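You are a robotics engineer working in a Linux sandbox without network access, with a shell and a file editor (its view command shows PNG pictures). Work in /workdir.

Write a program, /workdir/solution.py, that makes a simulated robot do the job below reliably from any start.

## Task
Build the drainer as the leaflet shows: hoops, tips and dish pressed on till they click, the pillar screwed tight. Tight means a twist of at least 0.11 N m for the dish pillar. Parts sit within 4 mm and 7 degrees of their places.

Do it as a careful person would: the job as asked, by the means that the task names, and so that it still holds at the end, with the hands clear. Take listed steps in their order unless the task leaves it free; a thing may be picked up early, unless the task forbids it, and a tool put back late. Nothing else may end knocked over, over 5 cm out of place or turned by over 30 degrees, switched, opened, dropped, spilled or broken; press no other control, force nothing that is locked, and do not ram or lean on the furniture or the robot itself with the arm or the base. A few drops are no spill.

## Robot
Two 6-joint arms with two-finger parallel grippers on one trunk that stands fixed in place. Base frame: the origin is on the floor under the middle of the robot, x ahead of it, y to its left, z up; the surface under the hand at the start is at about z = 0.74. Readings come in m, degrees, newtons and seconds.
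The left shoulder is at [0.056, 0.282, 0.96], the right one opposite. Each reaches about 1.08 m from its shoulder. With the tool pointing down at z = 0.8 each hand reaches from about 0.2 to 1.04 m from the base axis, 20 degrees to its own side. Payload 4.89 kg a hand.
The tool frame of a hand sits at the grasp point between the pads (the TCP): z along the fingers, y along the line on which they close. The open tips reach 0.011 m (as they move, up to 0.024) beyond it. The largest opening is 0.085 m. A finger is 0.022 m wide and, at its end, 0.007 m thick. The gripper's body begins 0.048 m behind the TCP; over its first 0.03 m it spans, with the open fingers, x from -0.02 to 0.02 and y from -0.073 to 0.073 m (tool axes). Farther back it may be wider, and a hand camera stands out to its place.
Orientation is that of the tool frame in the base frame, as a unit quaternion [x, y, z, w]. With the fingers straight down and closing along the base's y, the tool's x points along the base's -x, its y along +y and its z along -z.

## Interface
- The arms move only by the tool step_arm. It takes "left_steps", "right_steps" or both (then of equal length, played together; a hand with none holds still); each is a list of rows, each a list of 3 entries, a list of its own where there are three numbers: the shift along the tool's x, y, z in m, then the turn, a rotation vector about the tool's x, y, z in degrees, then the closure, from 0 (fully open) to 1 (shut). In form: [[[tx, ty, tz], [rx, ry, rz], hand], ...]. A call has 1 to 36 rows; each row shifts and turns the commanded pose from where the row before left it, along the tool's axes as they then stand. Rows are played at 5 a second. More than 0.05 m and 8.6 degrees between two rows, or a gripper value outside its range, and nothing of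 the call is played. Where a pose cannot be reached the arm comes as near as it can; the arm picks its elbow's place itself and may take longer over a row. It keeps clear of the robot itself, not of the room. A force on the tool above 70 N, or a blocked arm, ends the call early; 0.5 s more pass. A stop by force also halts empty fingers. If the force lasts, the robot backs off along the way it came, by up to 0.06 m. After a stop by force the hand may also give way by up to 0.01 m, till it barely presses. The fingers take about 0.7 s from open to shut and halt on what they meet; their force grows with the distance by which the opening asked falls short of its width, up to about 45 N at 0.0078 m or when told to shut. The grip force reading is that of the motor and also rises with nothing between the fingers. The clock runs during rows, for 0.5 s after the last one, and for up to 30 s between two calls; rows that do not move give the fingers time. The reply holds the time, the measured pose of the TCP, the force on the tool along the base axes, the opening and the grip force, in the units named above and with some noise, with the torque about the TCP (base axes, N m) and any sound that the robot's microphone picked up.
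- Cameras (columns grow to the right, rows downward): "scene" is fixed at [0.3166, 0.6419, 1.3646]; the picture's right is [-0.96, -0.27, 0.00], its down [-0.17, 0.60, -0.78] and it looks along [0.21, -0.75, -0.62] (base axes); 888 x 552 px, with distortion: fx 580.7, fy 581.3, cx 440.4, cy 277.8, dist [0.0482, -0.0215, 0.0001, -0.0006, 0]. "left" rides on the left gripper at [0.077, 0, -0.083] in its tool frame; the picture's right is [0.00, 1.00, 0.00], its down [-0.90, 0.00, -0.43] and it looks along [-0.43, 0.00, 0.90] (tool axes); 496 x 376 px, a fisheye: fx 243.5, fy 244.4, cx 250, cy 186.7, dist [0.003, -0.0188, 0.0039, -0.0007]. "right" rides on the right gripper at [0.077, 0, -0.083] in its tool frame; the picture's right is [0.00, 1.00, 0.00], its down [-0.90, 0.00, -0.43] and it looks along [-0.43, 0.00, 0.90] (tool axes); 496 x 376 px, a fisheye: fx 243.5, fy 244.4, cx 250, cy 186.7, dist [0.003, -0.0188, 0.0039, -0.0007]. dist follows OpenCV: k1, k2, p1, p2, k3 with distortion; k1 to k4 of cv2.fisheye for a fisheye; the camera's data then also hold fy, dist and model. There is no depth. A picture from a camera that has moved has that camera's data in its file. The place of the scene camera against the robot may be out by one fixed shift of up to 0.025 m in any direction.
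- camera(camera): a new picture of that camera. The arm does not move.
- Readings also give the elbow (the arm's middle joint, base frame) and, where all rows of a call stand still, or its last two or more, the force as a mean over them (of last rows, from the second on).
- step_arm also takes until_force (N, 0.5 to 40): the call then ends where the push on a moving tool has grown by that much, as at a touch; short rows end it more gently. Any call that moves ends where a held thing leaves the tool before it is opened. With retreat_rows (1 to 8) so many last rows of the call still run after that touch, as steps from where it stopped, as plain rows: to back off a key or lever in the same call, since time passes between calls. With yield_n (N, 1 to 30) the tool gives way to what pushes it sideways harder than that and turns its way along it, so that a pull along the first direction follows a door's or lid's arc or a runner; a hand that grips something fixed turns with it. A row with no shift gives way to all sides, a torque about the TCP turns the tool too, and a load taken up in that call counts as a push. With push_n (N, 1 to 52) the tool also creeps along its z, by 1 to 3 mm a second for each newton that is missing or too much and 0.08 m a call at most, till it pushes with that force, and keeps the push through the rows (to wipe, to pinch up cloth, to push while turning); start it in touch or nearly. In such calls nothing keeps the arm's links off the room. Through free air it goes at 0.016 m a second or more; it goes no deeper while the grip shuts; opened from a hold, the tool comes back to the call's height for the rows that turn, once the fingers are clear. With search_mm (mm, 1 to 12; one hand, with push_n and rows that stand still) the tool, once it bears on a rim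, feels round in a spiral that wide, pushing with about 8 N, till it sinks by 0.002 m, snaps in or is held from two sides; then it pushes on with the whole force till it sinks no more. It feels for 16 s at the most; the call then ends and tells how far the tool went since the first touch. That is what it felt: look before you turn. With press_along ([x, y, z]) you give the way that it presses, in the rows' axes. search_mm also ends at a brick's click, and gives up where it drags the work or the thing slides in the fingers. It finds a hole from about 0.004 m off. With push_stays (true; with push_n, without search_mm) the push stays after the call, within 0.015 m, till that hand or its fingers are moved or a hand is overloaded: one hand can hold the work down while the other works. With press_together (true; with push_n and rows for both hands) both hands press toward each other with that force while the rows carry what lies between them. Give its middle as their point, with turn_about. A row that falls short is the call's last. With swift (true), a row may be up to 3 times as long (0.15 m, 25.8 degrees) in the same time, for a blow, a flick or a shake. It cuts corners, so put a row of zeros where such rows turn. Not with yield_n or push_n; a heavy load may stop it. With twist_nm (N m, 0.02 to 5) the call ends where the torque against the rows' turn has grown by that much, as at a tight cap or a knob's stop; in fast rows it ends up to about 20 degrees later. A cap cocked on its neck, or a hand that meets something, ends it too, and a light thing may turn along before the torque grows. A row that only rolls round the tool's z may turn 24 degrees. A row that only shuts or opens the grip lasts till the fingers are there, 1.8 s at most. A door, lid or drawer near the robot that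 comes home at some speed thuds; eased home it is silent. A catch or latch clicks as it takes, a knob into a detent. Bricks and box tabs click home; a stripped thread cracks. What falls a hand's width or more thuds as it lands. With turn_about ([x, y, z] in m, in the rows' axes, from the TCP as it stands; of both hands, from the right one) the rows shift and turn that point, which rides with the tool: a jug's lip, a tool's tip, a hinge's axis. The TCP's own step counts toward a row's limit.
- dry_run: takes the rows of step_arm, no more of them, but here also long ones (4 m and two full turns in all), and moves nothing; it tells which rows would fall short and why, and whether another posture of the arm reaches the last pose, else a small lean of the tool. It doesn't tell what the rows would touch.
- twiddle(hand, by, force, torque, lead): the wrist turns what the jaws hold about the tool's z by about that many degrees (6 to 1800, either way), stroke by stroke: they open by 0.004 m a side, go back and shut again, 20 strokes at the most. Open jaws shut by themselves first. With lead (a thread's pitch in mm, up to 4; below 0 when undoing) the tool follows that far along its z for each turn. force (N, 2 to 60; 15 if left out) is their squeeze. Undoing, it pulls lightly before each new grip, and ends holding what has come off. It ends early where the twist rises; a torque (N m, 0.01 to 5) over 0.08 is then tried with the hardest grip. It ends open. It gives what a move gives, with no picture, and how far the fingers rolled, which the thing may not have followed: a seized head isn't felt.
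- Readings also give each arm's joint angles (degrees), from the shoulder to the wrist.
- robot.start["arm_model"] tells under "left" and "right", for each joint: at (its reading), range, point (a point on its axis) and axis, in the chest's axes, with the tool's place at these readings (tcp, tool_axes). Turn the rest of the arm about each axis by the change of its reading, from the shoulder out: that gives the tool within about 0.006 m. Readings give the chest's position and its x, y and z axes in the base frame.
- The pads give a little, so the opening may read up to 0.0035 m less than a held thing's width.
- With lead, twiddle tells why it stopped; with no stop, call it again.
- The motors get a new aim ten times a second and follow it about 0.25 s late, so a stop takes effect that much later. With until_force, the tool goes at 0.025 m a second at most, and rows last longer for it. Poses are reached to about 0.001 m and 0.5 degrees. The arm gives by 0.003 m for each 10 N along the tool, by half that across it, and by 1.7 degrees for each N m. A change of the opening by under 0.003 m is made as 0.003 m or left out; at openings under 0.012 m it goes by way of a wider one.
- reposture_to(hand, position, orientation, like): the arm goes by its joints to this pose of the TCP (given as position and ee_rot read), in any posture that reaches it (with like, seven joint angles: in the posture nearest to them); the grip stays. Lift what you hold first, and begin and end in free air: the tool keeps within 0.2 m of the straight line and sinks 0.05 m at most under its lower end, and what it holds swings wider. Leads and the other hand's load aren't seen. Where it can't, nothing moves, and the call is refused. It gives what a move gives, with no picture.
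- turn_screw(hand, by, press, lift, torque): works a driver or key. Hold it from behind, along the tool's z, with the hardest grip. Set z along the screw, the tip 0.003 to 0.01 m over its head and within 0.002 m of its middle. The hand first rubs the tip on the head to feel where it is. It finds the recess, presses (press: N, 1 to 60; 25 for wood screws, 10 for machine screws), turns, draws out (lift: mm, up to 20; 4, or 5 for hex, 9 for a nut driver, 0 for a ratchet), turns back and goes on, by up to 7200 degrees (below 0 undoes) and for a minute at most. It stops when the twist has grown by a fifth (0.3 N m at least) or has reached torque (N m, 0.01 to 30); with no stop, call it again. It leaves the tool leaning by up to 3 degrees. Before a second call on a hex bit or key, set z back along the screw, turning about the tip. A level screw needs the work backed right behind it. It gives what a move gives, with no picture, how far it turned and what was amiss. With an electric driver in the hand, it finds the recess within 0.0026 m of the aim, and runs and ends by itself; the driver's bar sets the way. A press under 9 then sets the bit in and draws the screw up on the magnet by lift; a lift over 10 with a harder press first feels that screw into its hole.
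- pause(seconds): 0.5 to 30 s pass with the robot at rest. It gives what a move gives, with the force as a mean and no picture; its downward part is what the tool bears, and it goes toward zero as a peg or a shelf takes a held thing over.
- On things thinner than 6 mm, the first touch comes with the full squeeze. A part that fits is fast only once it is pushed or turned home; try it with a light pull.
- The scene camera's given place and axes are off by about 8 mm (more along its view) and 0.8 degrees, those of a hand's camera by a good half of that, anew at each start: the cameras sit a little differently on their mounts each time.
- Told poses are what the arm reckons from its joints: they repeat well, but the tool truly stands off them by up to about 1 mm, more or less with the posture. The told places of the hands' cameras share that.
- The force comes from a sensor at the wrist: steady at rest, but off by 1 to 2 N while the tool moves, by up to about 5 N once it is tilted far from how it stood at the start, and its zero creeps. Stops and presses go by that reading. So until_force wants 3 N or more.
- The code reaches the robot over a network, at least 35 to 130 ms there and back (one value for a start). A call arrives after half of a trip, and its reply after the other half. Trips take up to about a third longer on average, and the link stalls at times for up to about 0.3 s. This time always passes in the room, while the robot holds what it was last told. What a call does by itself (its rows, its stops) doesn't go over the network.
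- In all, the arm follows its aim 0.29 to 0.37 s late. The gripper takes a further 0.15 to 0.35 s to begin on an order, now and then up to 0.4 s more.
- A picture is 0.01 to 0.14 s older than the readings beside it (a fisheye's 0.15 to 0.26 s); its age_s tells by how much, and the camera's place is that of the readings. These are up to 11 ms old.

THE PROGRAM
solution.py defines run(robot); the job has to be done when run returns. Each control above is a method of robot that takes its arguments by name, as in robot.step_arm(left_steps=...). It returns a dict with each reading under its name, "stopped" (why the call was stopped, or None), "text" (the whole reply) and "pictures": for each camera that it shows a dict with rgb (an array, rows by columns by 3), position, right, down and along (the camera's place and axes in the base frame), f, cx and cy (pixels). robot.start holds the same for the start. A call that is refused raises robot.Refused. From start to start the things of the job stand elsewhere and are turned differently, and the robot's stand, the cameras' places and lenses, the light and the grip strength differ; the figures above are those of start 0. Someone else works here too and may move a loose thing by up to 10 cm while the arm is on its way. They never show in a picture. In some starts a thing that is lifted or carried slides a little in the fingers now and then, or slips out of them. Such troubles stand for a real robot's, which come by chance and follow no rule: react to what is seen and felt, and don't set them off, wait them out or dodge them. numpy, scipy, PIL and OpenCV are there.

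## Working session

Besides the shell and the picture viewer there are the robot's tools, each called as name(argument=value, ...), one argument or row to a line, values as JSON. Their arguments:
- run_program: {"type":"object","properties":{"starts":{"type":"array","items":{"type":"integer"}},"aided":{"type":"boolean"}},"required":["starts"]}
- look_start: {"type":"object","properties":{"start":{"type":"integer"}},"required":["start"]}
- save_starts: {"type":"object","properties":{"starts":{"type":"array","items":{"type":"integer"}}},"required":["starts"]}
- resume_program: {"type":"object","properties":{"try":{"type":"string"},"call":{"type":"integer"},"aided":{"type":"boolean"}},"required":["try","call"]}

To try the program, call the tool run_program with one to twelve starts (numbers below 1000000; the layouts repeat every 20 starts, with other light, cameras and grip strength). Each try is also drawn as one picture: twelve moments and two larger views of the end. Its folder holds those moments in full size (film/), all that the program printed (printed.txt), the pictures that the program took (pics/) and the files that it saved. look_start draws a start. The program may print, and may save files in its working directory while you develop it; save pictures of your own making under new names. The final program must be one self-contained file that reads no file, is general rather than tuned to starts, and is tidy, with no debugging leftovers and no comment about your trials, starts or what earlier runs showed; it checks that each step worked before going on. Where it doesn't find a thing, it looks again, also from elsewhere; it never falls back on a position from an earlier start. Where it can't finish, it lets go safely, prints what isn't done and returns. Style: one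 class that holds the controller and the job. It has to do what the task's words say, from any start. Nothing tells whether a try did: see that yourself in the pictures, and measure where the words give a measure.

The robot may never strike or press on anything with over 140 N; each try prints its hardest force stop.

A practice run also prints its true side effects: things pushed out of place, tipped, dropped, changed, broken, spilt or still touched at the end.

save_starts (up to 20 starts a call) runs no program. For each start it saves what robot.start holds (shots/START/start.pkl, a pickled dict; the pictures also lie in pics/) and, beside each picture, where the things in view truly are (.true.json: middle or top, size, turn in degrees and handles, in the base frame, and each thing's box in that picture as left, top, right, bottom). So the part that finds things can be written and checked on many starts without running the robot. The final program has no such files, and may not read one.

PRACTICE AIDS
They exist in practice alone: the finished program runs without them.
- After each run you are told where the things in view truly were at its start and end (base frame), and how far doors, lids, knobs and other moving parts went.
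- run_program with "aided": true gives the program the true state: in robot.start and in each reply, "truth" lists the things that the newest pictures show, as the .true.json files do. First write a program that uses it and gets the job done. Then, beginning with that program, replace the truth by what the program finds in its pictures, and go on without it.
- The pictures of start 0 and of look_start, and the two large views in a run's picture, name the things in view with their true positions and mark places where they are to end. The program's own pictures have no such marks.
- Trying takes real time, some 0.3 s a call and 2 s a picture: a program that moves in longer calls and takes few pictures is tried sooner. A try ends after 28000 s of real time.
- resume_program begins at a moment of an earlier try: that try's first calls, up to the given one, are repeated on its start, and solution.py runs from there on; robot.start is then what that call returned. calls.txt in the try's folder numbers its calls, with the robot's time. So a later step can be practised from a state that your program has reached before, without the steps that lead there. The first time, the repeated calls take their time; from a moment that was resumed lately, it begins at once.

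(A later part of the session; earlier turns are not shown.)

View /workdir/runs/005_start7/film.png

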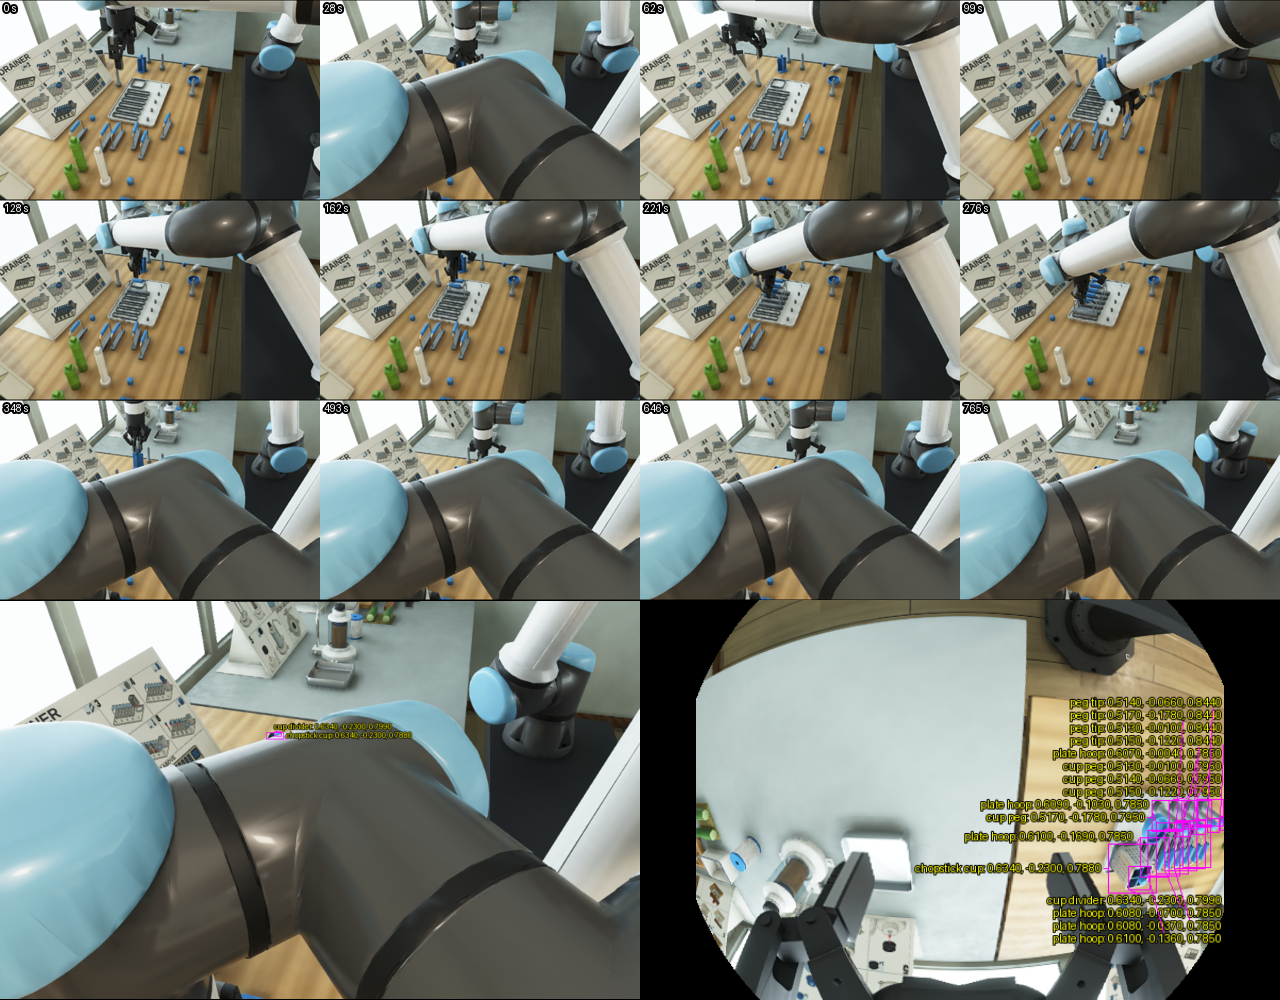

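```bash
cd /workdir; cat dev/tools.py dev/show.py dev/calls.py dev/t8.py; ls runs/005_start7 runs/005_start1 runs/005_start3 runs/005_start13; grep -v '^      #' runs/005_start7/printed.txt | cut -c1-140 | sed -n 1,75p
```

```text
import pickle,sys,glob,json,time
for _f in ('p1_geometry','p2_kit','p3_vision','p4_room','p5_robot'):
    try: exec(open(f'/workdir/dev/{_f}.py').read())
    except FileNotFoundError: pass
def nominal():
    T=shift(0.077,0,-0.083); a=np.radians(25.4)
    T[:3,:3]=np.array([[0,1,0],[-np.cos(a),0,-np.sin(a)],[-np.sin(a),0,np.cos(a)]]).T
    return T
def overlay(lines,place,scale=4,pad=12,size=None,bare=False):
    out=[]
    for l in lines:
        px=place(l)
        if len(px)==0: continue
        lo=np.maximum(px.min(0)-pad,0).astype(int); hi=np.minimum(px.max(0)+pad,(495,375)).astype(int)
        im=np.clip(getattr(l.view,'rgb',l.view.image[...,:3]),0,255).astype(np.uint8)[lo[1]:hi[1],lo[0]:hi[0]]
        s=scale if size is None else size/max(im.shape[:2])
        im=cv2.resize(im,None,fx=s,fy=s,interpolation=cv2.INTER_CUBIC)
        ok=(np.abs(l.offset)<1.3)&(l.clear>.3) if hasattr(l,'offset') else np.ones(len(px),bool)
        if not bare:
          for p,o in zip(px,ok):
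            q=((p-lo+.5)*s-.5)*16
            cv2.circle(im,tuple(int(a) for a in q),18,(0,255,0) if o else (255,0,0),-1,cv2.LINE_AA,4)
        out.append(im[::-1,::-1])
    return out
def sheet(ims,name,width=1500):
    rows=[];row=[];w=0
    for m in ims:
        if w+m.shape[1]>width and row: rows.append(row);row=[];w=0
        row.append(m);w+=m.shape[1]
    rows.append(row)
    W=max(sum(m.shape[1] for m in r) for r in rows)
    out=np.zeros((sum(max(m.shape[0] for m in r) for r in rows),W,3),np.uint8);y=0
    for r in rows:
        x=0
        for m in r: out[y:y+m.shape[0],x:x+m.shape[1]]=m;x+=m.shape[1]
        y+=max(m.shape[0] for m in r)
    cv2.imwrite(name,out[:,:,::-1])
def load3():
    S=pickle.load(open('/workdir/runs/003_start0/shots.pkl','rb'))
    V=[]
    for s in S:
        v=make_view(s); v.tool=v.told@inverse(nominal()); v.rgb=s['rgb']; v.cam=s['cam']; V.append(v)
        if v.cam=='right': v.pose=v.told@mount_of([.00376,.00407,.0019,-.33,.35,.28])
    return V
def mount_of(x): return shift(*x[:3])@turn(*x[3:6])
def measure(build,dims,pose,views,posespread,dimspread=1.0,rounds=((8,5),(4,2.5),(2.5,2),(2,2)),cams=None,others=()):
    """fit dims (dict) + pose (+ camera mounts) ; points move with dims via nearest-solid corner interpolation"""
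    keys=list(dims); pose=pose.copy()
    for reaches in rounds:
        body=build(dims)
        lines=[contour(v,body,pose,others) for v in views]
        lines=[l for l in lines if len(l.points)]
        # derivative of every edge point wrt each dim: barycentric on own solid's corner pair
        tree=cKDTree(body.edges[:,:3]); own=np.concatenate([[i]*len(s.edges) for i,s in enumerate(body.solids)])
        D=[]
        for k in keys:
            d2=dict(dims); d2[k]+=0.01
            D.append([(np.asarray(p[0],float)*MM-s.corners)/0.01 for p,s in zip(build(d2,True),body.solids)])
        for l in lines:
            idx=tree.query(l.points)[1]; l.D=np.zeros((len(idx),3,len(keys)))
            for n,i in enumerate(idx):
                s=body.solids[own[i]]; e=body.edges[i]; rel=s.corners-e[:3]; t=rel@e[3:6]
                on=np.linalg.norm(rel-t[:,None]*e[3:6],axis=1)<1e-7
                a=np.flatnonzero(on&(t<=0)); b=np.flatnonzero(on&(t>0))
                if not len(a) or not len(b): continue
                a=a[0];b=b[0];w=-t[a]/(t[b]-t[a])
                for j in range(len(keys)): l.D[n,:,j]=D[j][own[i]][a]*(1-w)+D[j][own[i]][b]*w
        nk=len(keys); names=list(cams or {})
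        def place(l,x):
            P=apply(nudged(pose,x[:6]),l.points+l.D@x[6:6+nk])+x[l.j:l.j+3]
            if cams:
                j=6+nk+6*names.index(l.view.cam)
                return project(l.view,P,l.view.told@mount_of(x[j:j+6]))
            return project(l.view,P)
        x0=np.r_[np.zeros(6+nk),*[cams[n] for n in names]]
        sp=np.r_[posespread,[dimspread]*nk,*[[.005]*3+[.5]*3 for n in names]]
        for n,l in enumerate(lines): l.j=len(x0)+3*n
        x0=np.r_[x0,np.zeros(3*len(lines))]; sp=np.r_[sp,[.0002]*3*len(lines)]
        x,C=adjust(lines,place,x0,sp,reaches)
        ag=agreement(lines); off=np.concatenate([l.offset[(l.clear>.5)] for l in lines])
        show=lambda l,x=x,pose0=pose: project(l.view,apply(pose,l.points+l.D@x[6:6+nk])+x[l.j:l.j+3])
        pose=nudged(pose,x[:6])
        for j,k in enumerate(keys): dims[k]+=x[6+j]
        for j,n in enumerate(names):
            cams[n]=x[6+nk+6*j:12+nk+6*j]
            for v in views:
                if v.cam==n: v.pose=v.told@mount_of(cams[n])
    print('agree %.2f mad %.2f'%(ag,np.median(np.abs(off))),'pose',pose[:3,3].round(4),rotation_vector(pose).round(2),{k:round(float(v),2) for k,v in dims.items()})
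    return pose,lines,show
def load_log(d):
    f=open(d+'/log.pkl','rb'); start=pickle.load(f); log=[]
    if isinstance(start,tuple): start,log=start
    else:
        try:
            while True: log.append(pickle.load(f))
        except EOFError: pass
    for n,k,r in log:
        if isinstance(r,dict):
            for p in r['pictures'].values(): p['rgb']=cv2.imdecode(p['rgb'],1)
    return start,log
def truth(i):
    d={}
    for c in ['scene','left','right']:
        for t in json.load(open(f'/workdir/shots/{i%20}/pics/000_{c}.true.json'))['things']: d[(t['name'],tuple(t['centre']))]=t
    nm={'cup peg':'peg','chopstick cup':'cup','cup divider':'divider','plate hoop':'hoop','peg tip':'tip'}
    return [(nm[k[0]],np.array(k[1][:2]),t['yaw']+90) for k,t in d.items()]
def survey_views(i):
    start,log=load_log(f'/workdir/runs/004_start{i}'); V=[]
    for n,k,r in log:
        if n=='camera':
            p=r['pictures'][k['camera']]; v=make_view(p,Record(mount=np.eye(4),place=nominal(),neutral=0.),told_pose(p)@inverse(nominal()),FULLY_OPEN); v.rgb=p['rgb']; v.cam=v.hand=k['camera']; V.append(v)
    return V
def first_call(d):
    for l in open(d+'/printed.txt'):
        if l.startswith('resumed'): return int(l.strip().split('_')[-1][:-4])
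    return 0
class _U(pickle.Unpickler):
    def persistent_load(s, k): return TRAY if k == 'tray' else SHAPES[k]
def states(d): return sorted(int(p.split('_')[-1][:-4]) for p in glob.glob(d+'/state_*.pkl'))
def load_state(d,n):
    n=max([m for m in states(d) if m<=n] or states(d)[:1]); b=Builder.__new__(Builder); b.__dict__.update(_U(open(d+f'/state_{n}.pkl','rb')).load()); b.n=n; return b
def log_views(d,b,lo=0,hi=10**6):
    start,log=load_log(d); last=start; V=[]
    for n,(nm,k,r) in enumerate(log,1+first_call(d)):
        if nm!='camera': last=r if 'time_s' in r else last; continue
        if not lo<=n<=hi or k['camera']=='scene': continue
        h=k['camera']; p=r['pictures'][h]; v=make_view(p,b.cameras[h],shift(*last[h+'_position']),last[h+'_gripper_width']); v.rgb=p['rgb']; v.hand=v.cam=h; v.n=n; V.append(v)
    return V
# show.py rundir call[:x0,y0,x1,y1] ... -> v/s.png  (pictures of the given calls, turned upright)
exec(open('/workdir/dev/tools.py').read())
ims=[]
for a in sys.argv[1:]:
    if a.startswith('runs'): start,log=load_log('/workdir/'+a); first=first_call('/workdir/'+a); continue
    n,_,box=a.partition(':'); n=int(n)-first
    while log[n-1][0]!='camera': n-=1
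    im=list(log[n-1][2]['pictures'].values())[0]['rgb'][::-1,::-1]
    if box:
        x0,y0,x1,y1=map(int,box.split(',')); im=cv2.resize(im[y0:y1,x0:x1],None,fx=372/(y1-y0),fy=372/(y1-y0),interpolation=cv2.INTER_CUBIC)
    im=im.copy(); cv2.putText(im,str(n+first),(4,20),0,.6,(255,255,0),2); ims.append(im)
sheet(ims,'/workdir/v/s.png',1500)
exec(open('/workdir/dev/tools.py').read())
np.set_printoptions(suppress=True,linewidth=200)
d='/workdir/'+sys.argv[1]; start,log=load_log(d); a,b=map(int,sys.argv[2:4]); first=first_call(d)
def tool(r,h):
    T=shift(*r[h+'_position']); T[:3,:3]=Rotation.from_quat(r[h+'_ee_rot']).as_matrix(); return T
last=start
for n,(nm,k,r) in enumerate(log,1+first):
    if nm=='camera': 
        if a<=n<=b: print(n,'cam')
        continue
    if a<=n<=b:
        h=k.get('hand') or ('left' if 'left_steps' in k else 'right'); A=tool(last,h); M=A.copy(); c=0
        for t,w,c in k.get(h+'_steps',[]): M=M@shift(*t)@turn(*w)
        T=tool(r,h)
        print(n,h[0],len(k.get(h+'_steps',[])),{x:y for x,y in k.items() if 'steps' not in x},'dt %.1f'%(r['time_s']-last['time_s']),'cmd',((M-A)[:3,3]*1e3).round(1),'got',((T-A)[:3,3]*1e3).round(1),rotation_vector(T@inverse(M)).round(1),'F',r[h+'_force'],'T',r[h+'_wrist_torque'],'w %.1f'%(r[h+'_gripper_width']*1e3),r[h+'_grip_force'],(r['stopped'] or '')[15:50])
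    last=r
# offline dry test of the planner on surveyed layouts
__name__='x'
exec(open('/workdir/dev/t3.py').read())
P=pickle.load(open('/workdir/dev/parts4.pkl','rb'))
for i in map(int,sys.argv[1:]):
    st=pickle.load(open(f'/workdir/shots/{i}/start.pkl','rb')); b=Builder(Record(start=st))
    V,T=calviews(i); S=[V[k] for k in (0,1,2,3,4,7,10,11,12,13,14,17)]; b.tray.pose=T; x,y=T[:2,3]
    b.parts=[Record(kind=p.kind,shape=SHAPES[p.kind],pose=p.pose,site=None) for p in P[i]]
    low=np.array([x-.27,y-.55]); b.ground=Record(low=low-CELL,heights=fixtures(S,low,(x+.42,y+.65),b.things()))
    pl=np.array([p.pose[:2,3] for p in b.parts]); b.ground.used=pl.min(0),pl.max(0)
    out=[]; t=time.time()
    def pick(plan): b.cur=plan; out.append('%s:%s%d>%d(%.1f)'%(plan.part.kind,plan.hand[0],yaw_of(plan.part.pose@plan.grasp),yaw_of(plan.goal@plan.grasp),plan.cost))
    def set_down(g): b.cur.part.pose=g; out.append(str(g[:2,3].round(2))+'U'*int(upright(g)))
    def insert(site,plan): plan.part.pose=plan.goal; plan.part.site=site; site.part=plan.part
    b.pick,b.set_down,b.insert=pick,set_down,insert; b.checkpoint=lambda:0; b.park=lambda h:0
    b.build(); print(i,round(time.time()-t,1),' '.join(out))
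runs/005_start1:
calls.txt
film
film.png
log.pkl
pics
printed.txt
solution.py
state_46.pkl

runs/005_start13:
calls.txt
film
film.png
log.pkl
pics
printed.txt
solution.py
state_100.pkl
state_120.pkl
state_140.pkl
state_160.pkl
state_177.pkl
state_193.pkl
state_205.pkl
state_45.pkl
state_64.pkl
state_81.pkl

runs/005_start3:
calls.txt
film
film.png
log.pkl
pics
printed.txt
solution.py
state_102.pkl
state_121.pkl
state_139.pkl
state_159.pkl
state_177.pkl
state_45.pkl
state_63.pkl
state_83.pkl

runs/005_start7:
calls.txt
film
film.png
log.pkl
pics
printed.txt
solution.py
state_100.pkl
state_119.pkl
state_139.pkl
state_156.pkl
state_172.pkl
state_187.pkl
state_199.pkl
state_216.pkl
state_237.pkl
state_251.pkl
state_266.pkl
state_281.pkl
state_297.pkl
state_317.pkl
state_337.pkl
state_356.pkl
state_44.pkl
state_62.pkl
state_82.pkl
tray (array([ 0.587, -0.114,  0.736]), np.float64(0.69))
calibrated right [ 1.  -3.8  2.1] [ 0.5896 -0.1203  0.74  ] 0.77
calibrated left [-4.4  3.1 -3.2] [ 0.5906 -0.1206  0.74  ] 0.73
  part dish [ 0.389 -0.309] 0.97 True
  part divider [ 0.665 -0.358] 0.94 True
  part tip [ 0.461 -0.455] 0.92 True
  part hoop [0.441 0.025] 0.92 True
  part tip [0.498 0.27 ] 0.92 True
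  part tip [0.743 0.043] 0.91 True
  part peg [ 0.567 -0.393] 0.91 True
  part tip [0.366 0.111] 0.89 True
  part peg [ 0.381 -0.216] 0.88 True
  part peg [ 0.731 -0.199] 0.87 True
  part hoop [0.537 0.1  ] 0.85 True
  part peg [ 0.656 -0.443] 0.83 True
  part hoop [0.746 0.147] 0.82 True
  part hoop [0.494 0.132] 0.79 True
  part hoop [0.639 0.136] 0.79 True
  part hoop [0.602 0.119] 0.77 True
  part pillar [ 0.385 -0.451] 0.91 False
  part cup [ 0.893 -0.344] 0.74 True
== checkpoint 44
pick hoop left [0.441 0.025] yaw 85 to 0 cost 0.5 t 85.6
   confirm hoop 0.78 344 [0.2 0.7 0. ]
   width 0.0099 59.0 [-0.4, -0.9, 0.1]
   held 0.86 207 [ 0.2  -0.25 -0.2   0.14  0.03  0.13] [0.27 0.2  0.47 0.2  0.24 0.4 ]
   held 0.43 59 [ 0.03  0.07  0.    0.07 -0.08  0.03] [0.62 0.24 0.67 0.22 0.58 0.29]
   tray 0.75 4000 [ 0.57  0.53  0.16 -0.04 -0.04  0.04]
   move off left 0.66 0.33
   move off left 0.84 0.15
   move off left 0.66 0.15
   felt [-0.3 -0.1  1.5] [0.0, -0.3, 1.9] False
   pressed [-0.  -0.4  1.3] [-2.2, 1.4, 14.3] False
   pressed [-0.4  0.   0.3] [-4.9, 5.6, 29.8] False
   pressed [-0.4 -0.1  0.2] [-9.2, 9.9, 48.8] False
   move off left 24.75 0.0
   tray 0.73 3930 [-0.13 -0.23 -0.1   0.02  0.06  0.05]
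   seated 0.81 124 [ 0.07  0.1  -0.07 -0.06  0.2  -0.1 ]
== checkpoint 62
pick hoop left [0.746 0.147] yaw 88 to 0 cost 5.1 t 126.0
   confirm hoop 0.85 362 [-0.4  2.2  0. ]
   width 0.0099 58.5 [0.2, -0.7, -0.1]
   held 0.75 205 [-0.19 -0.62 -0.1   0.01 -0.09 -0.06] [0.25 0.2  0.47 0.19 0.25 0.4 ]
   held 0.6 39 [ 0.06  0.   -0.   -0.   -0.15 -0.  ] [0.62 0.24 0.68 0.22 0.59 0.29]
   tray 0.72 3698 [-0.07  0.28 -0.04 -0.04 -0.02 -0.04]
   move off left 0.6 0.21
   move off left 0.6 0.21
   move off left 0.98 0.61
   felt [-0.  -0.6  1.7] [0.2, -1.1, 1.0] False
   pressed [-0.  -0.2  0.4] [-3.0, 2.3, 14.0] False
   pressed [-0.  -0.2  0.4] [-6.9, 5.3, 29.6] False
   pressed [-0.  -0.2  0.4] [-10.9, 9.2, 47.8] False
   move off left 24.72 0.0
   tray 0.73 3678 [-0.05 -0.35  0.1   0.07 -0.    0.02]
   seated 0.82 122 [ 0.14  0.18 -1.13 -0.14  0.23 -0.07]
== checkpoint 82
pick hoop left [0.537 0.1  ] yaw -83 to 0 cost 5.5 t 160.2
   confirm hoop 0.8 356 [ 0.1 -0.7  0. ]
   width 0.0099 58.4 [0.1, -0.8, 1.2]
   held 0.81 209 [-0.03 -0.74 -0.15  0.03 -0.06  0.13] [0.27 0.2  0.47 0.21 0.25 0.39]
   held 0.38 54 [ 0.1   0.12  0.03  0.13 -0.25  0.05] [0.62 0.24 0.68 0.22 0.58 0.29]
   tray 0.78 3269 [-0.03 -0.03 -0.01  0.03 -0.05 -0.04]
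   move off left 1.1 0.23
   felt [ 0.  -0.1  1.8] [0.5, -0.7, 1.9] False
   pressed [ 0.6 -0.2  1.4] [-1.3, 1.2, 14.7] False
   pressed [0.  0.3 0.5] [-5.7, 5.0, 29.0] False
   pressed [0.  0.3 0.4] [-9.5, 7.8, 48.1] False
   move off left 23.58 0.0
   tray 0.76 3224 [ 0.13 -0.09 -0.01 -0.01  0.04  0.05]
   seated 0.87 163 [-0.07  0.15 -1.94 -0.19 -0.04 -0.05]
== checkpoint 100
pick hoop left [0.494 0.132] yaw 90 to 0 cost 5.1 t 192.0
   confirm hoop 0.8 366 [0.3 0.3 0. ]
   width 0.0099 59.4 [-0.1, -0.6, 0.1]
   held 0.9 201 [-0.34 -0.19 -0.17  0.01 -0.01  0.12] [0.24 0.21 0.47 0.2  0.25 0.4 ]
```

```bash
cd /workdir; grep -v '^      #' runs/005_start7/printed.txt | cut -c1-140 | sed -n '112,330p' | grep -v 'move off\|checkpoint\|width'; grep '^      #' runs/005_start7/printed.txt | cut -c1-260 | sed -n '1,60p'
```

```text
   pressed [ 0.6 -0.4  0.9] [-1.9, -0.1, 15.1] False
   pressed [-0.1  0.1 -0.2] [-8.8, 4.7, 30.3] False
   pressed [-0.2  0.1 -0.4] [-10.2, 6.4, 46.8] False
   tray 0.68 1785 [-0.1  -0.08  0.02 -0.    0.07 -0.05]
   seated 0.82 122 [-0.01  0.2  -0.03 -0.17  0.08 -0.01]
pick cup right [ 0.893 -0.344] yaw 30 to 90 cost 1.0 t 291.3
   confirm cup 0.77 705 [ 0.1 -1.2  0. ]
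   held 0.81 649 [-0.69  0.33  0.49  0.01 -0.59  0.04] [0.18 0.21 0.12 0.17 0.11 0.24]
   held 0.84 631 [ 0.51  0.09 -0.22  0.03  0.19  0.03] [0.14 0.16 0.12 0.14 0.1  0.19]
   tray 0.8 722 [-1.63  0.04 -0.53 -0.01 -0.03  0.16]
   felt [-0.  -0.4  9.1] [-0.2, 0.2, -0.3] False
   searched [-5.9 -5.5  0.2] [5.1, -6.0, 4.9] False
   tray 0.84 895 [-7.92 -5.93  0.34 -0.01  0.01  1.24]
   seated 0.86 614 [ 0.37 -0.22  0.12  0.76 -0.06  0.46]
pick divider right [ 0.665 -0.358] yaw 0 to -44 cost 10.8 t 335.0
   confirm divider 0.95 280 [-1.1 -0.2  0. ]
   held 0.94 232 [-0.38  0.2   0.56  0.1  -0.23  0.06] [0.2  0.14 0.36 0.16 0.18 0.4 ]
   held 0.94 225 [-0.16 -0.01  0.35  0.07  0.08 -0.03] [0.21 0.14 0.44 0.15 0.24 0.25]
   tray 0.78 1511 [ 0.26 -0.02  0.23 -0.2   0.15  0.16]
   host 0.78 171 [-0.39 -0.14 -0.02  0.   -0.05 -0.07]
   felt [0.5 0.2 0.8] [-0.2, 0.6, 1.7] False
   tray 0.73 1531 [ 0.05  0.54 -0.17 -0.1   0.16  0.12]
   seated 0.62 99 [-0.16 -0.09  1.43  0.2  -0.27 -0.  ]
pick pillar right [ 0.385 -0.451] yaw -120 to -120 cost 0.3 t 359.6
   confirm pillar 0.68 245 [-0.5 -0.5 -0.4]
   held 0.5 120 [ 0.    0.13  0.08 -0.   -0.01 -0.02] [0.38 0.57 0.48 0.3  0.29 0.79]
   held 0.74 120 [ 0.65  0.02  1.28 -0.02  1.37 -0.02] [0.49 0.2  0.49 0.27 0.37 0.26]
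   confirm pillar 0.9 138 [-0.6 -0.2  0. ]
pick pillar right [ 0.817 -0.433] yaw 0 to 2 cost 0.0 t 380.2
   confirm pillar 0.91 187 [-0.9 -0.3  0. ]
   held 0.52 134 [-1.91 -0.27  0.16 -0.06 -0.07 -0.06] [0.3  0.17 0.47 0.29 0.29 0.99]
   held 0.16 127 [-0.19  0.04 -0.02 -0.03  0.06 -0.  ] [0.4  0.25 0.6  0.25 0.61 0.3 ]
   tray 0.9 995 [-0.76  0.03  0.2   0.07 -0.13 -0.22]
   felt [ 0.3 -0.1  5.3] [0.4, 0.5, 1.2] False
   twiddled [ 0.8 -0.2 -0.1] [-0.3, 0.4, 0.4] False
   twiddled [ 1.1 -0.3 -0.1] [0.0, 0.6, 0.7] False
   tray 0.9 1114 [-0.2  -0.55  0.07 -0.08 -0.15 -0.07]
   seated 0.2 182 [ 0.12 -0.18 -0.87 -0.07 -0.09  0.  ]
pick dish left [ 0.389 -0.309] yaw -30 to -29 cost 0.5 t 493.4
   confirm dish 0.95 299 [0.8 0.3 0. ]
   held 0.94 233 [ 0.1  -0.61  0.73 -0.01  0.06  0.  ] [0.21 0.13 0.22 0.28 0.27 0.92]
   held 0.93 232 [-0.23  0.11  0.43 -0.07  0.5   0.01] [0.36 0.13 0.33 0.28 0.56 0.3 ]
   tray 0.83 1038 [ 1.21 -0.47  0.13  0.04 -0.02 -0.17]
   host 0.08 83 [ 0.24 -0.19  0.04  0.    0.    0.  ]
   felt [ 0.2 -0.2  5.8] [-0.1, -1.2, -0.6] False
   pressed [ 0.5 -0.2 -0.8] [-2.5, 2.3, 14.1] False
   pressed [ 0.6 -0.2 -1. ] [-5.4, 6.6, 29.0] False
   pressed [  2.3  -1.3 -12.7] [-2.1, 7.1, 39.4] False
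   tray 0.75 1185 [ 0.02  0.05  0.01  0.05 -0.05  0.02]
   seated 0.96 323 [ 0.46  0.21 -1.36  0.14  0.21 -0.02]
pick peg left [ 0.381 -0.216] yaw -90 to -89 cost 0.2 t 533.2
   confirm peg 0.81 173 [0.2 0.3 0. ]
   held 0.67 120 [-0.2   0.32  0.03  0.16 -0.11  0.  ] [0.33 0.2  0.47 0.19 0.28 1.  ]
   held 0.55 112 [-0.05 -0.37  0.18 -0.17 -0.52 -0.  ] [0.46 0.18 0.62 0.17 0.44 0.3 ]
   tray 0.62 1348 [ 0.02 -0.7   0.09 -0.08  0.09 -0.  ]
   felt [ 0.5  0.4 -0.7] [-0.3, 0.5, 1.4] False
   tray 0.61 1321 [ 0.12  0.51  0.37 -0.07  0.12  0.07]
   seated 0.59 154 [-0.14 -0.08 -2.38 -0.17 -0.27  0.  ]
pick peg right [ 0.567 -0.393] yaw 60 to 61 cost 0.4 t 554.3
   confirm peg 0.74 186 [-0.6  0.2  0. ]
   held 0.75 146 [ 0.13  0.17  0.05 -0.31 -0.06 -0.02] [0.3  0.17 0.46 0.18 0.29 1.  ]
   held 0.5 102 [0.03 0.14 0.04 0.03 0.07 0.  ] [0.39 0.18 0.63 0.29 0.98 0.3 ]
   tray 0.73 1112 [-1.47  0.51 -0.43  0.01  0.06  0.17]
   felt [ 0.4 -0.  -0.9] [0.7, 0.6, 1.9] False
   tray 0.77 1234 [ 0.06 -0.11  0.09  0.06  0.04 -0.02]
   seated 0.51 144 [-0.16  0.14 -2.91  0.13 -0.09  0.  ]
pick peg right [ 0.731 -0.199] yaw 60 to 61 cost 0.1 t 582.5
   confirm peg 0.86 188 [-0.7 -0.9  0. ]
   held 0.81 139 [-0.62 -0.07  0.28 -0.   -0.28 -0.03] [0.35 0.17 0.42 0.24 0.25 1.  ]
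   held 0.53 128 [-0.15  0.14  0.16  0.04 -0.91  0.  ] [0.4  0.18 0.61 0.23 0.43 0.3 ]
   tray 0.69 1417 [ 0.2   0.18  0.08  0.03 -0.01 -0.01]
   felt [ 0.4  0.  -1.4] [0.6, 0.1, 1.2] False
   tray 0.71 1500 [ 0.2  -0.52 -0.07  0.02  0.08 -0.02]
   seated 0.54 182 [-0.    0.39 -1.56  0.31 -0.16 -0.  ]
pick peg right [ 0.656 -0.443] yaw 60 to 61 cost 0.1 t 605.2
   confirm peg 0.66 185 [-1.2 -0.4  0. ]
   held 0.77 145 [-0.65 -0.2   0.14 -0.17 -0.12  0.  ] [0.32 0.16 0.45 0.16 0.28 1.  ]
   held 0.59 138 [-0.05  0.18  0.1  -0.12 -0.64  0.  ] [0.38 0.17 0.6  0.15 0.47 0.3 ]
   tray 0.71 1370 [-0.05  0.4  -0.25  0.   -0.12 -0.08]
   felt [-0.1 -0.1 -0.5] [0.3, 0.2, 2.0] False
   tray 0.68 1397 [ 0.09 -0.11  0.1  -0.03 -0.01  0.11]
   seated 0.7 181 [ 0.21  0.27 -1.32  0.5  -0.09 -0.  ]
pick tip right [0.366 0.111] yaw 0 to 1 cost 1.6 t 630.8
   confirm tip 0.89 121 [-1.3  0.2  0. ]
   held 0.81 64 [-0.4  -0.32  0.2  -0.   -0.03  0.  ] [0.37 0.25 0.42 0.3  0.3  1.  ]
   held 0.77 51 [-0.3   0.08  0.21  0.02 -0.22  0.  ] [0.41 0.25 0.54 0.3  0.98 0.3 ]
   tray 0.85 838 [-0.66  0.21 -0.36  0.04 -0.12 -0.04]
   host 0.53 146 [ 0.34  0.07  0.   -0.15 -0.03  0.  ]
   felt [ 0.4 -0.   1. ] [0.7, 0.7, 2.2] False
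   pressed [ 1.   0.2 -0.3] [-1.4, -0.1, 16.3] False
   pressed [ 1.6  0.2 -2.3] [-2.0, -0.1, 28.0] False
   pressed [  1.9  -0.4 -30.5] [-0.3, -0.2, 25.0] False
   tray 0.78 888 [ 0.22 -0.23  0.26  0.08 -0.1   0.05]
   seated 0.89 123 [ 0.29  0.25 -0.99 -0.04  0.   -0.  ]
pick tip right [0.743 0.043] yaw 0 to 1 cost 1.8 t 664.6
   confirm tip 0.89 120 [-1.4  0.3  0. ]
   held 0.81 64 [ 0.07  0.46  0.29  0.   -0.04  0.  ] [0.37 0.27 0.43 0.3  0.3  1.  ]
   held 0.77 51 [-0.23 -0.03  0.17 -0.01 -0.18 -0.  ] [0.41 0.23 0.5  0.3  0.96 0.3 ]
   tray 0.84 972 [ 0.27 -0.04 -0.08  0.02 -0.05 -0.01]
   host 0.5 125 [ 0.1   0.34 -0.01 -0.09  0.    0.  ]
   felt [0.4 0.3 1. ] [0.7, 0.1, 2.3] False
   pressed [ 0.7  0.6 -0.2] [-1.0, 0.0, 13.4] False
   pressed [ 1.6  1.  -0.6] [-1.6, -0.7, 31.0] False
   pressed [  2.4   0.5 -22.6] [-1.0, -1.1, 30.0] False
   tray 0.8 890 [ 0.16  0.35 -0.47 -0.02 -0.06 -0.  ]
   seated 0.85 88 [ 0.21 -0.04  0.19 -0.01 -0.02  0.  ]
pick tip right [ 0.461 -0.455] yaw 0 to 1 cost 2.0 t 697.6
   confirm tip 0.89 120 [-0.3  1.1  0. ]
   held 0.81 64 [ 0.14  0.63  0.33  0.01 -0.04 -0.  ] [0.37 0.28 0.43 0.3  0.3  1.  ]
   held 0.74 42 [-0.18 -0.02  0.16 -0.01 -0.17 -0.  ] [0.41 0.25 0.54 0.3  0.98 0.3 ]
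   tray 0.84 933 [-0.04 -0.44  0.39  0.03 -0.11 -0.07]
   host 0.43 140 [ 0.06  0.38 -0.03 -0.09  0.    0.  ]
   felt [0.1 0.4 1.4] [0.1, 0.6, 1.6] False
   pressed [0.8 1.  1.2] [-0.4, -0.6, 14.4] False
   pressed [ 1.2  1.3 -0. ] [-1.5, -1.6, 30.5] False
   pressed [  1.7   1.  -25.3] [0.1, -1.2, 28.0] False
   tray 0.79 992 [ 0.09 -0.06  0.1   0.03 -0.04  0.06]
   seated 0.82 121 [ 0.42  0.28  0.36 -0.08 -0.    0.  ]
pick tip right [0.498 0.27 ] yaw -30 to -29 cost 2.2 t 729.4
   confirm tip 0.89 120 [-1.   0.3  0. ]
   held 0.81 63 [-0.22  0.34  0.25  0.01 -0.03 -0.  ] [0.37 0.26 0.42 0.3  0.3  1.  ]
   held 0.77 51 [-0.15 -0.01  0.21 -0.01 -0.18 -0.  ] [0.4  0.22 0.53 0.3  0.97 0.3 ]
   tray 0.78 662 [ 0.    0.22  0.27  0.01  0.01 -0.11]
   host 0.47 145 [ 0.3   0.51 -0.04 -0.12  0.09  0.  ]
   felt [ 0.5 -0.3  0.8] [0.9, 1.0, 2.0] False
   pressed [0.9 0.1 0.6] [0.6, 0.0, 14.8] False
   pressed [ 1.3  0.7 -0.7] [-0.7, -2.0, 30.1] False
   pressed [  1.7   0.7 -26.6] [-0.7, -2.3, 27.8] False
   tray 0.79 703 [ 0.41 -0.01 -0.    0.01  0.01  0.06]
   seated 0.9 134 [ 0.5   0.03 -0.49 -0.05  0.02  0.01]
real 2396 s, cpu 20 s, calls 376




      #55 step_arm {'until_force': 5} 113.7 ["stopped in row 4 (left hand): the force on the tool changed by as much as was asked; the commanded pose now lies on the row's line, as far along as the tool got"]
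      #57 step_arm {'push_n': 30} 118.6 ['heard: snap']
      #75 step_arm {'until_force': 5} 147.9 ["stopped in row 4 (left hand): the force on the tool changed by as much as was asked; the commanded pose now lies on the row's line, as far along as the tool got"]
      #76 step_arm {'push_n': 15} 150.3 ['heard: snap']
      #93 step_arm {'until_force': 5} 179.7 ["stopped in row 5 (left hand): the force on the tool changed by as much as was asked; the commanded pose now lies on the row's line, as far along as the tool got"]
      #95 step_arm {'push_n': 30} 184.5 ['heard: snap']
      #112 step_arm {'until_force': 5} 213.8 ["stopped in row 5 (left hand): the force on the tool changed by as much as was asked; the commanded pose now lies on the row's line, as far along as the tool got"]
      #114 step_arm {'push_n': 30} 218.6 ['heard: snap']
      #132 step_arm {'until_force': 5} 248.1 ["stopped in row 4 (left hand): the force on the tool changed by as much as was asked; the commanded pose now lies on the row's line, as far along as the tool got"]
      #134 step_arm {'push_n': 30} 252.9 ['heard: snap']
      #149 step_arm {'until_force': 5} 279.0 ["stopped in row 5 (left hand): the force on the tool changed by as much as was asked; the commanded pose now lies on the row's line, as far along as the tool got"]
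      #151 step_arm {'push_n': 30} 283.8 ['heard: snap']
      #167 step_arm {'until_force': 5} 314.1 ["stopped in row 3 (right hand): the force on the tool changed by as much as was asked; the commanded pose now lies on the row's line, as far along as the tool got"]
      #168 step_arm {'push_n': 10, 'search_mm': 3} 329.9 ['the right tool went since the first touch: [-0.0061, -0.0051, -0.0002]']
      #184 step_arm {'until_force': 5} 356.8 ["stopped in row 18 (right hand): the force on the tool changed by as much as was asked; the commanded pose now lies on the row's line, as far along as the tool got"]
      #196 step_arm {'until_force': 3} 377.2 ["stopped in row 4 (right hand): the force on the tool changed by as much as was asked; the commanded pose now lies on the row's line, as far along as the tool got"]
      #211 step_arm {'until_force': 5} 401.8 ["stopped in row 5 (right hand): the force on the tool changed by as much as was asked; the commanded pose now lies on the row's line, as far along as the tool got"]
      #212 twiddle {'hand': 'right', 'by': 1080, 'force': 25, 'torque': 0.16, 'lead': 1.5} 468.2 ['fingers rolled: 1050.0', 'strokes: 7']
      #213 twiddle {'hand': 'right', 'by': 1080, 'force': 25, 'torque': 0.16, 'lead': 1.5} 490.8 ['fingers rolled: 18.0', 'strokes: 2', 'stopped: the twist at the wrist rose to the torque asked for']
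      #230 step_arm {'until_force': 5} 521.0 ["stopped in row 5 (left hand): the force on the tool changed by as much as was asked; the commanded pose now lies on the row's line, as far along as the tool got"]
      #233 step_arm {'push_n': 48} 528.2 ['heard: snap']
      #248 step_arm {'until_force': 5} 551.3 ["stopped in row 6 (left hand): the force on the tool changed by as much as was asked; the commanded pose now lies on the row's line, as far along as the tool got"]
      #263 step_arm {'until_force': 5} 579.5 ["stopped in row 6 (right hand): the force on the tool changed by as much as was asked; the commanded pose now lies on the row's line, as far along as the tool got"]
      #278 step_arm {'until_force': 5} 602.1 ["stopped in row 6 (right hand): the force on the tool changed by as much as was asked; the commanded pose now lies on the row's line, as far along as the tool got"]
      #294 step_arm {'until_force': 5} 627.8 ["stopped in row 6 (right hand): the force on the tool changed by as much as was asked; the commanded pose now lies on the row's line, as far along as the tool got"]
      #310 step_arm {'until_force': 5} 652.5 ["stopped in row 5 (right hand): the force on the tool changed by as much as was asked; the commanded pose now lies on the row's line, as far along as the tool got"]
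      #311 step_arm {'push_n': 15} 654.9 ['heard: snap']
      #330 step_arm {'until_force': 5} 685.7 ["stopped in row 5 (right hand): the force on the tool changed by as much as was asked; the commanded pose now lies on the row's line, as far along as the tool got"]
      #331 step_arm {'push_n': 15} 688.1 ['heard: snap']
      #349 step_arm {'until_force': 5} 717.4 ["stopped in row 5 (right hand): the force on the tool changed by as much as was asked; the commanded pose now lies on the row's line, as far along as the tool got"]
      #351 step_arm {'push_n': 30} 722.2 ['heard: snap']
      #367 step_arm {'until_force': 5} 747.4 ["stopped in row 5 (right hand): the force on the tool changed by as much as was asked; the commanded pose now lies on the row's line, as far along as the tool got"]
      #369 step_arm {'push_n': 30} 752.2 ['heard: snap']
```

View /workdir/start0/pics/000_scene.png

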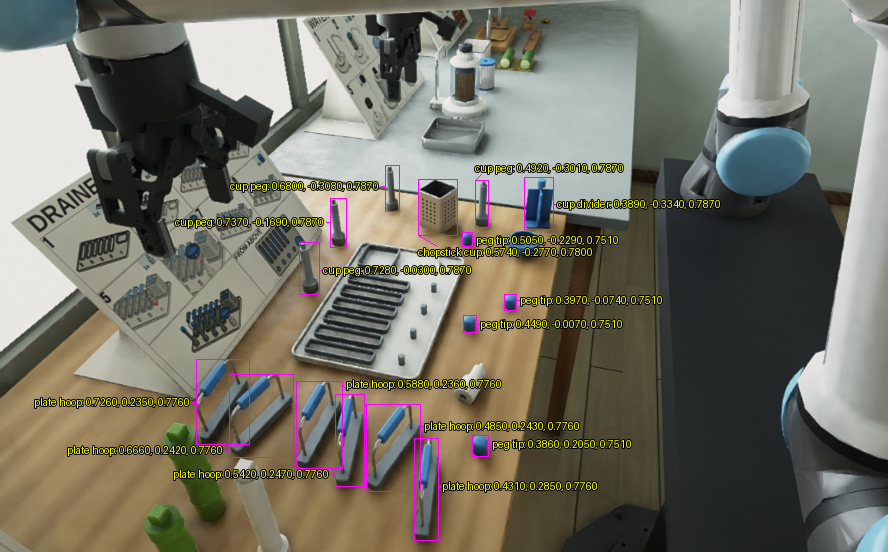

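```bash
cd /workdir; python dev/calls.py runs/005_start7 55 61; python dev/calls.py runs/005_start7 166 171;  python dev/calls.py runs/005_start7 211 215; python dev/calls.py runs/005_start1 47 55; grep '#' runs/005_start1/printed.txt | cut -c1-300; tail -8 runs/005_start1/calls.txt | cut -c1-200
```

```text
55 l 4 {'until_force': 5} dt 1.5 cmd [  0.1  -0.2 -14.4] got [-0.2 -0.3 -9.9] [-0.  -0.2  0. ] F [0.0, -0.3, 1.9] T [0.04, 0.05, -0.01] w 9.9 58.8 4 (left hand): the force on the too
56 l 8 {'push_n': 15} dt 2.4 cmd [0. 0. 0.] got [ 0.3 -0.3 -0.2] [0.1 0.  0. ] F [-2.2, 1.4, 14.3] T [0.22, 0.19, -0.1] w 9.9 58.5 
57 l 8 {'push_n': 30} dt 2.5 cmd [0. 0. 0.] got [-0.4  0.4 -1. ] [-0.2 -0.  -0.1] F [-4.9, 5.6, 29.8] T [0.13, 0.41, -0.11] w 9.9 58.6 
58 l 8 {'push_n': 48} dt 2.4 cmd [0. 0. 0.] got [ 0.  -0.1 -0.1] [-0.   0.   0.1] F [-9.2, 9.9, 48.8] T [0.18, 0.53, -0.11] w 9.9 58.6 
59 l 1 {} dt 2.2 cmd [0. 0. 0.] got [-0.1  0.1  0. ] [ 0.  -0.1  0. ] F [0.5, 0.3, 0.2] T [-0.04, 0.07, 0.0] w 19.2 0.0 
60 l 3 {} dt 1.4 cmd [ 0.   0.  32.1] got [ 0.3 -0.2  7.3] [-0. -0. -0.] F [-0.2, -0.7, 0.4] T [0.12, -0.03, -0.02] w 19.2 0.0 
61 l 3 {} dt 1.4 cmd [-0.3  0.2 24.8] got [-0.2  0.1 25.2] [-0. -0. -0.] F [-0.2, -0.2, -0.7] T [0.02, -0.03, -0.02] w 19.2 0.0 
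166 r 3 {} dt 1.6 cmd [-0.7  1.  -8.1] got [-0.6  1.1 -7.9] [ 0.  -0.1 -0.1] F [-0.1, 0.3, 0.2] T [-0.02, 0.0, -0.01] w 56.1 50.5 
167 r 5 {'until_force': 5} dt 1.3 cmd [ -0.1  -0.  -17.2] got [-0.1 -0.4 -5.1] [-0.  -0.1 -0. ] F [-0.2, 0.2, -0.3] T [-0.1, 0.0, 0.0] w 56.1 51.6 3 (right hand): the force on the to
168 r 5 {'push_n': 10, 'search_mm': 3} dt 15.8 cmd [0. 0. 0.] got [-5.9 -5.1 -8.9] [-0.3 -0.8  2.4] F [5.1, -6.0, 4.9] T [-0.22, -0.13, -0.29] w 56.1 51.0 
169 r 1 {} dt 2.3 cmd [0. 0. 0.] got [-0.1  0.  -0.1] [ 0.1  0.2 -0. ] F [0.4, 0.0, 0.9] T [0.01, 0.07, -0.01] w 70.1 0.0 
170 r 3 {} dt 1.4 cmd [ 0.   0.  33.8] got [-1.9  2.  32.1] [0.4 0.6 0.5] F [-0.2, 0.1, 0.9] T [-0.01, -0.02, -0.01] w 70.1 0.1 
171 r 3 {} dt 1.4 cmd [ 1.9 -2.   1.7] got [ 2.3 -1.7  1.7] [ 0.1 -0.1  0. ] F [-0.4, 0.4, 0.4] T [-0.06, -0.04, -0.01] w 70.1 0.1 
211 r 5 {'until_force': 5} dt 1.6 cmd [ -0.2   0.4 -19.4] got [  0.1   0.3 -11.1] [ 0.4 -0.1  0. ] F [0.4, 0.5, 1.2] T [-0.05, -0.02, 0.0] w 18.0 42.2 5 (right hand): the force on the to
212 r 0 {'hand': 'right', 'by': 1080, 'force': 25, 'torque': 0.16, 'lead': 1.5} dt 66.4 cmd [0. 0. 0.] got [ 0.5 -0.1 -5.4] [  -0.7   -0.6 -149.4] F [-0.3, 0.4, 0.4] T [-0.04, -0.03, -0.01] w 27.3 0.1 
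213 r 0 {'hand': 'right', 'by': 1080, 'force': 25, 'torque': 0.16, 'lead': 1.5} dt 22.6 cmd [0. 0. 0.] got [ 0.3 -0.1  0. ] [  1.    1.1 149.7] F [0.0, 0.6, 0.7] T [-0.09, -0.01, -0.01] w 26.4 0.2 e wrist rose to the torque asked fo
214 r 1 {} dt 1.2 cmd [0. 0. 0.] got [0. 0. 0.] [-0.  0. -0.] F [-0.1, 0.7, 0.8] T [-0.08, -0.02, -0.01] w 30.4 0.0 
215 r 3 {} dt 1.4 cmd [-0.  0. 39.] got [-0.1  0.2 39.3] [-0.  0. -0.] F [-0.2, 0.6, 0.6] T [-0.08, -0.03, -0.01] w 30.4 0.1 
47 l 17 {} dt 9.8 cmd [ 139.5  125.4 -201.8] got [ 139.3  124.6 -202.5] [-0.1  0.1  0.1] F [0.5, 0.0, 0.4] T [0.0, 0.06, 0.0] w 20.0 0.1 
48 cam
49 l 8 {'until_force': 6} dt 2.4 cmd [ -0.4  -0.  -31.1] got [  0.4  -0.2 -31.2] [-0.2  0.   0.2] F [0.8, 0.1, 0.9] T [-0.01, 0.1, 0.01] w 20.0 0.1 
50 l 1 {} dt 1.4 cmd [0. 0. 0.] got [0. 0. 0.] [-0.1 -0.1 -0.5] F [0.9, 0.1, 1.0] T [-0.03, 0.09, 0.02] w 10.0 40.5 
51 cam
52 l 14 {} dt 2.8 cmd [ -19.9 -268.3   27.5] got [ -19.3 -268.3   31.5] [ 0.4 -0.2  0.4] F [0.2, -0.1, 0.0] T [0.01, 0.02, 0.0] w 0.0 33.7 11 (left hand): the held thing left
      #52 step_arm {} 98.4 ['stopped in row 11 (left hand): the held thing left the tool; the commanded pose is now the measured one']
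45 78.1 s camera
46 82.0 s step_arm
47 91.8 s step_arm
48 91.8 s camera
49 94.2 s step_arm
50 95.6 s step_arm
51 95.7 s camera
52 98.4 s step_arm
```

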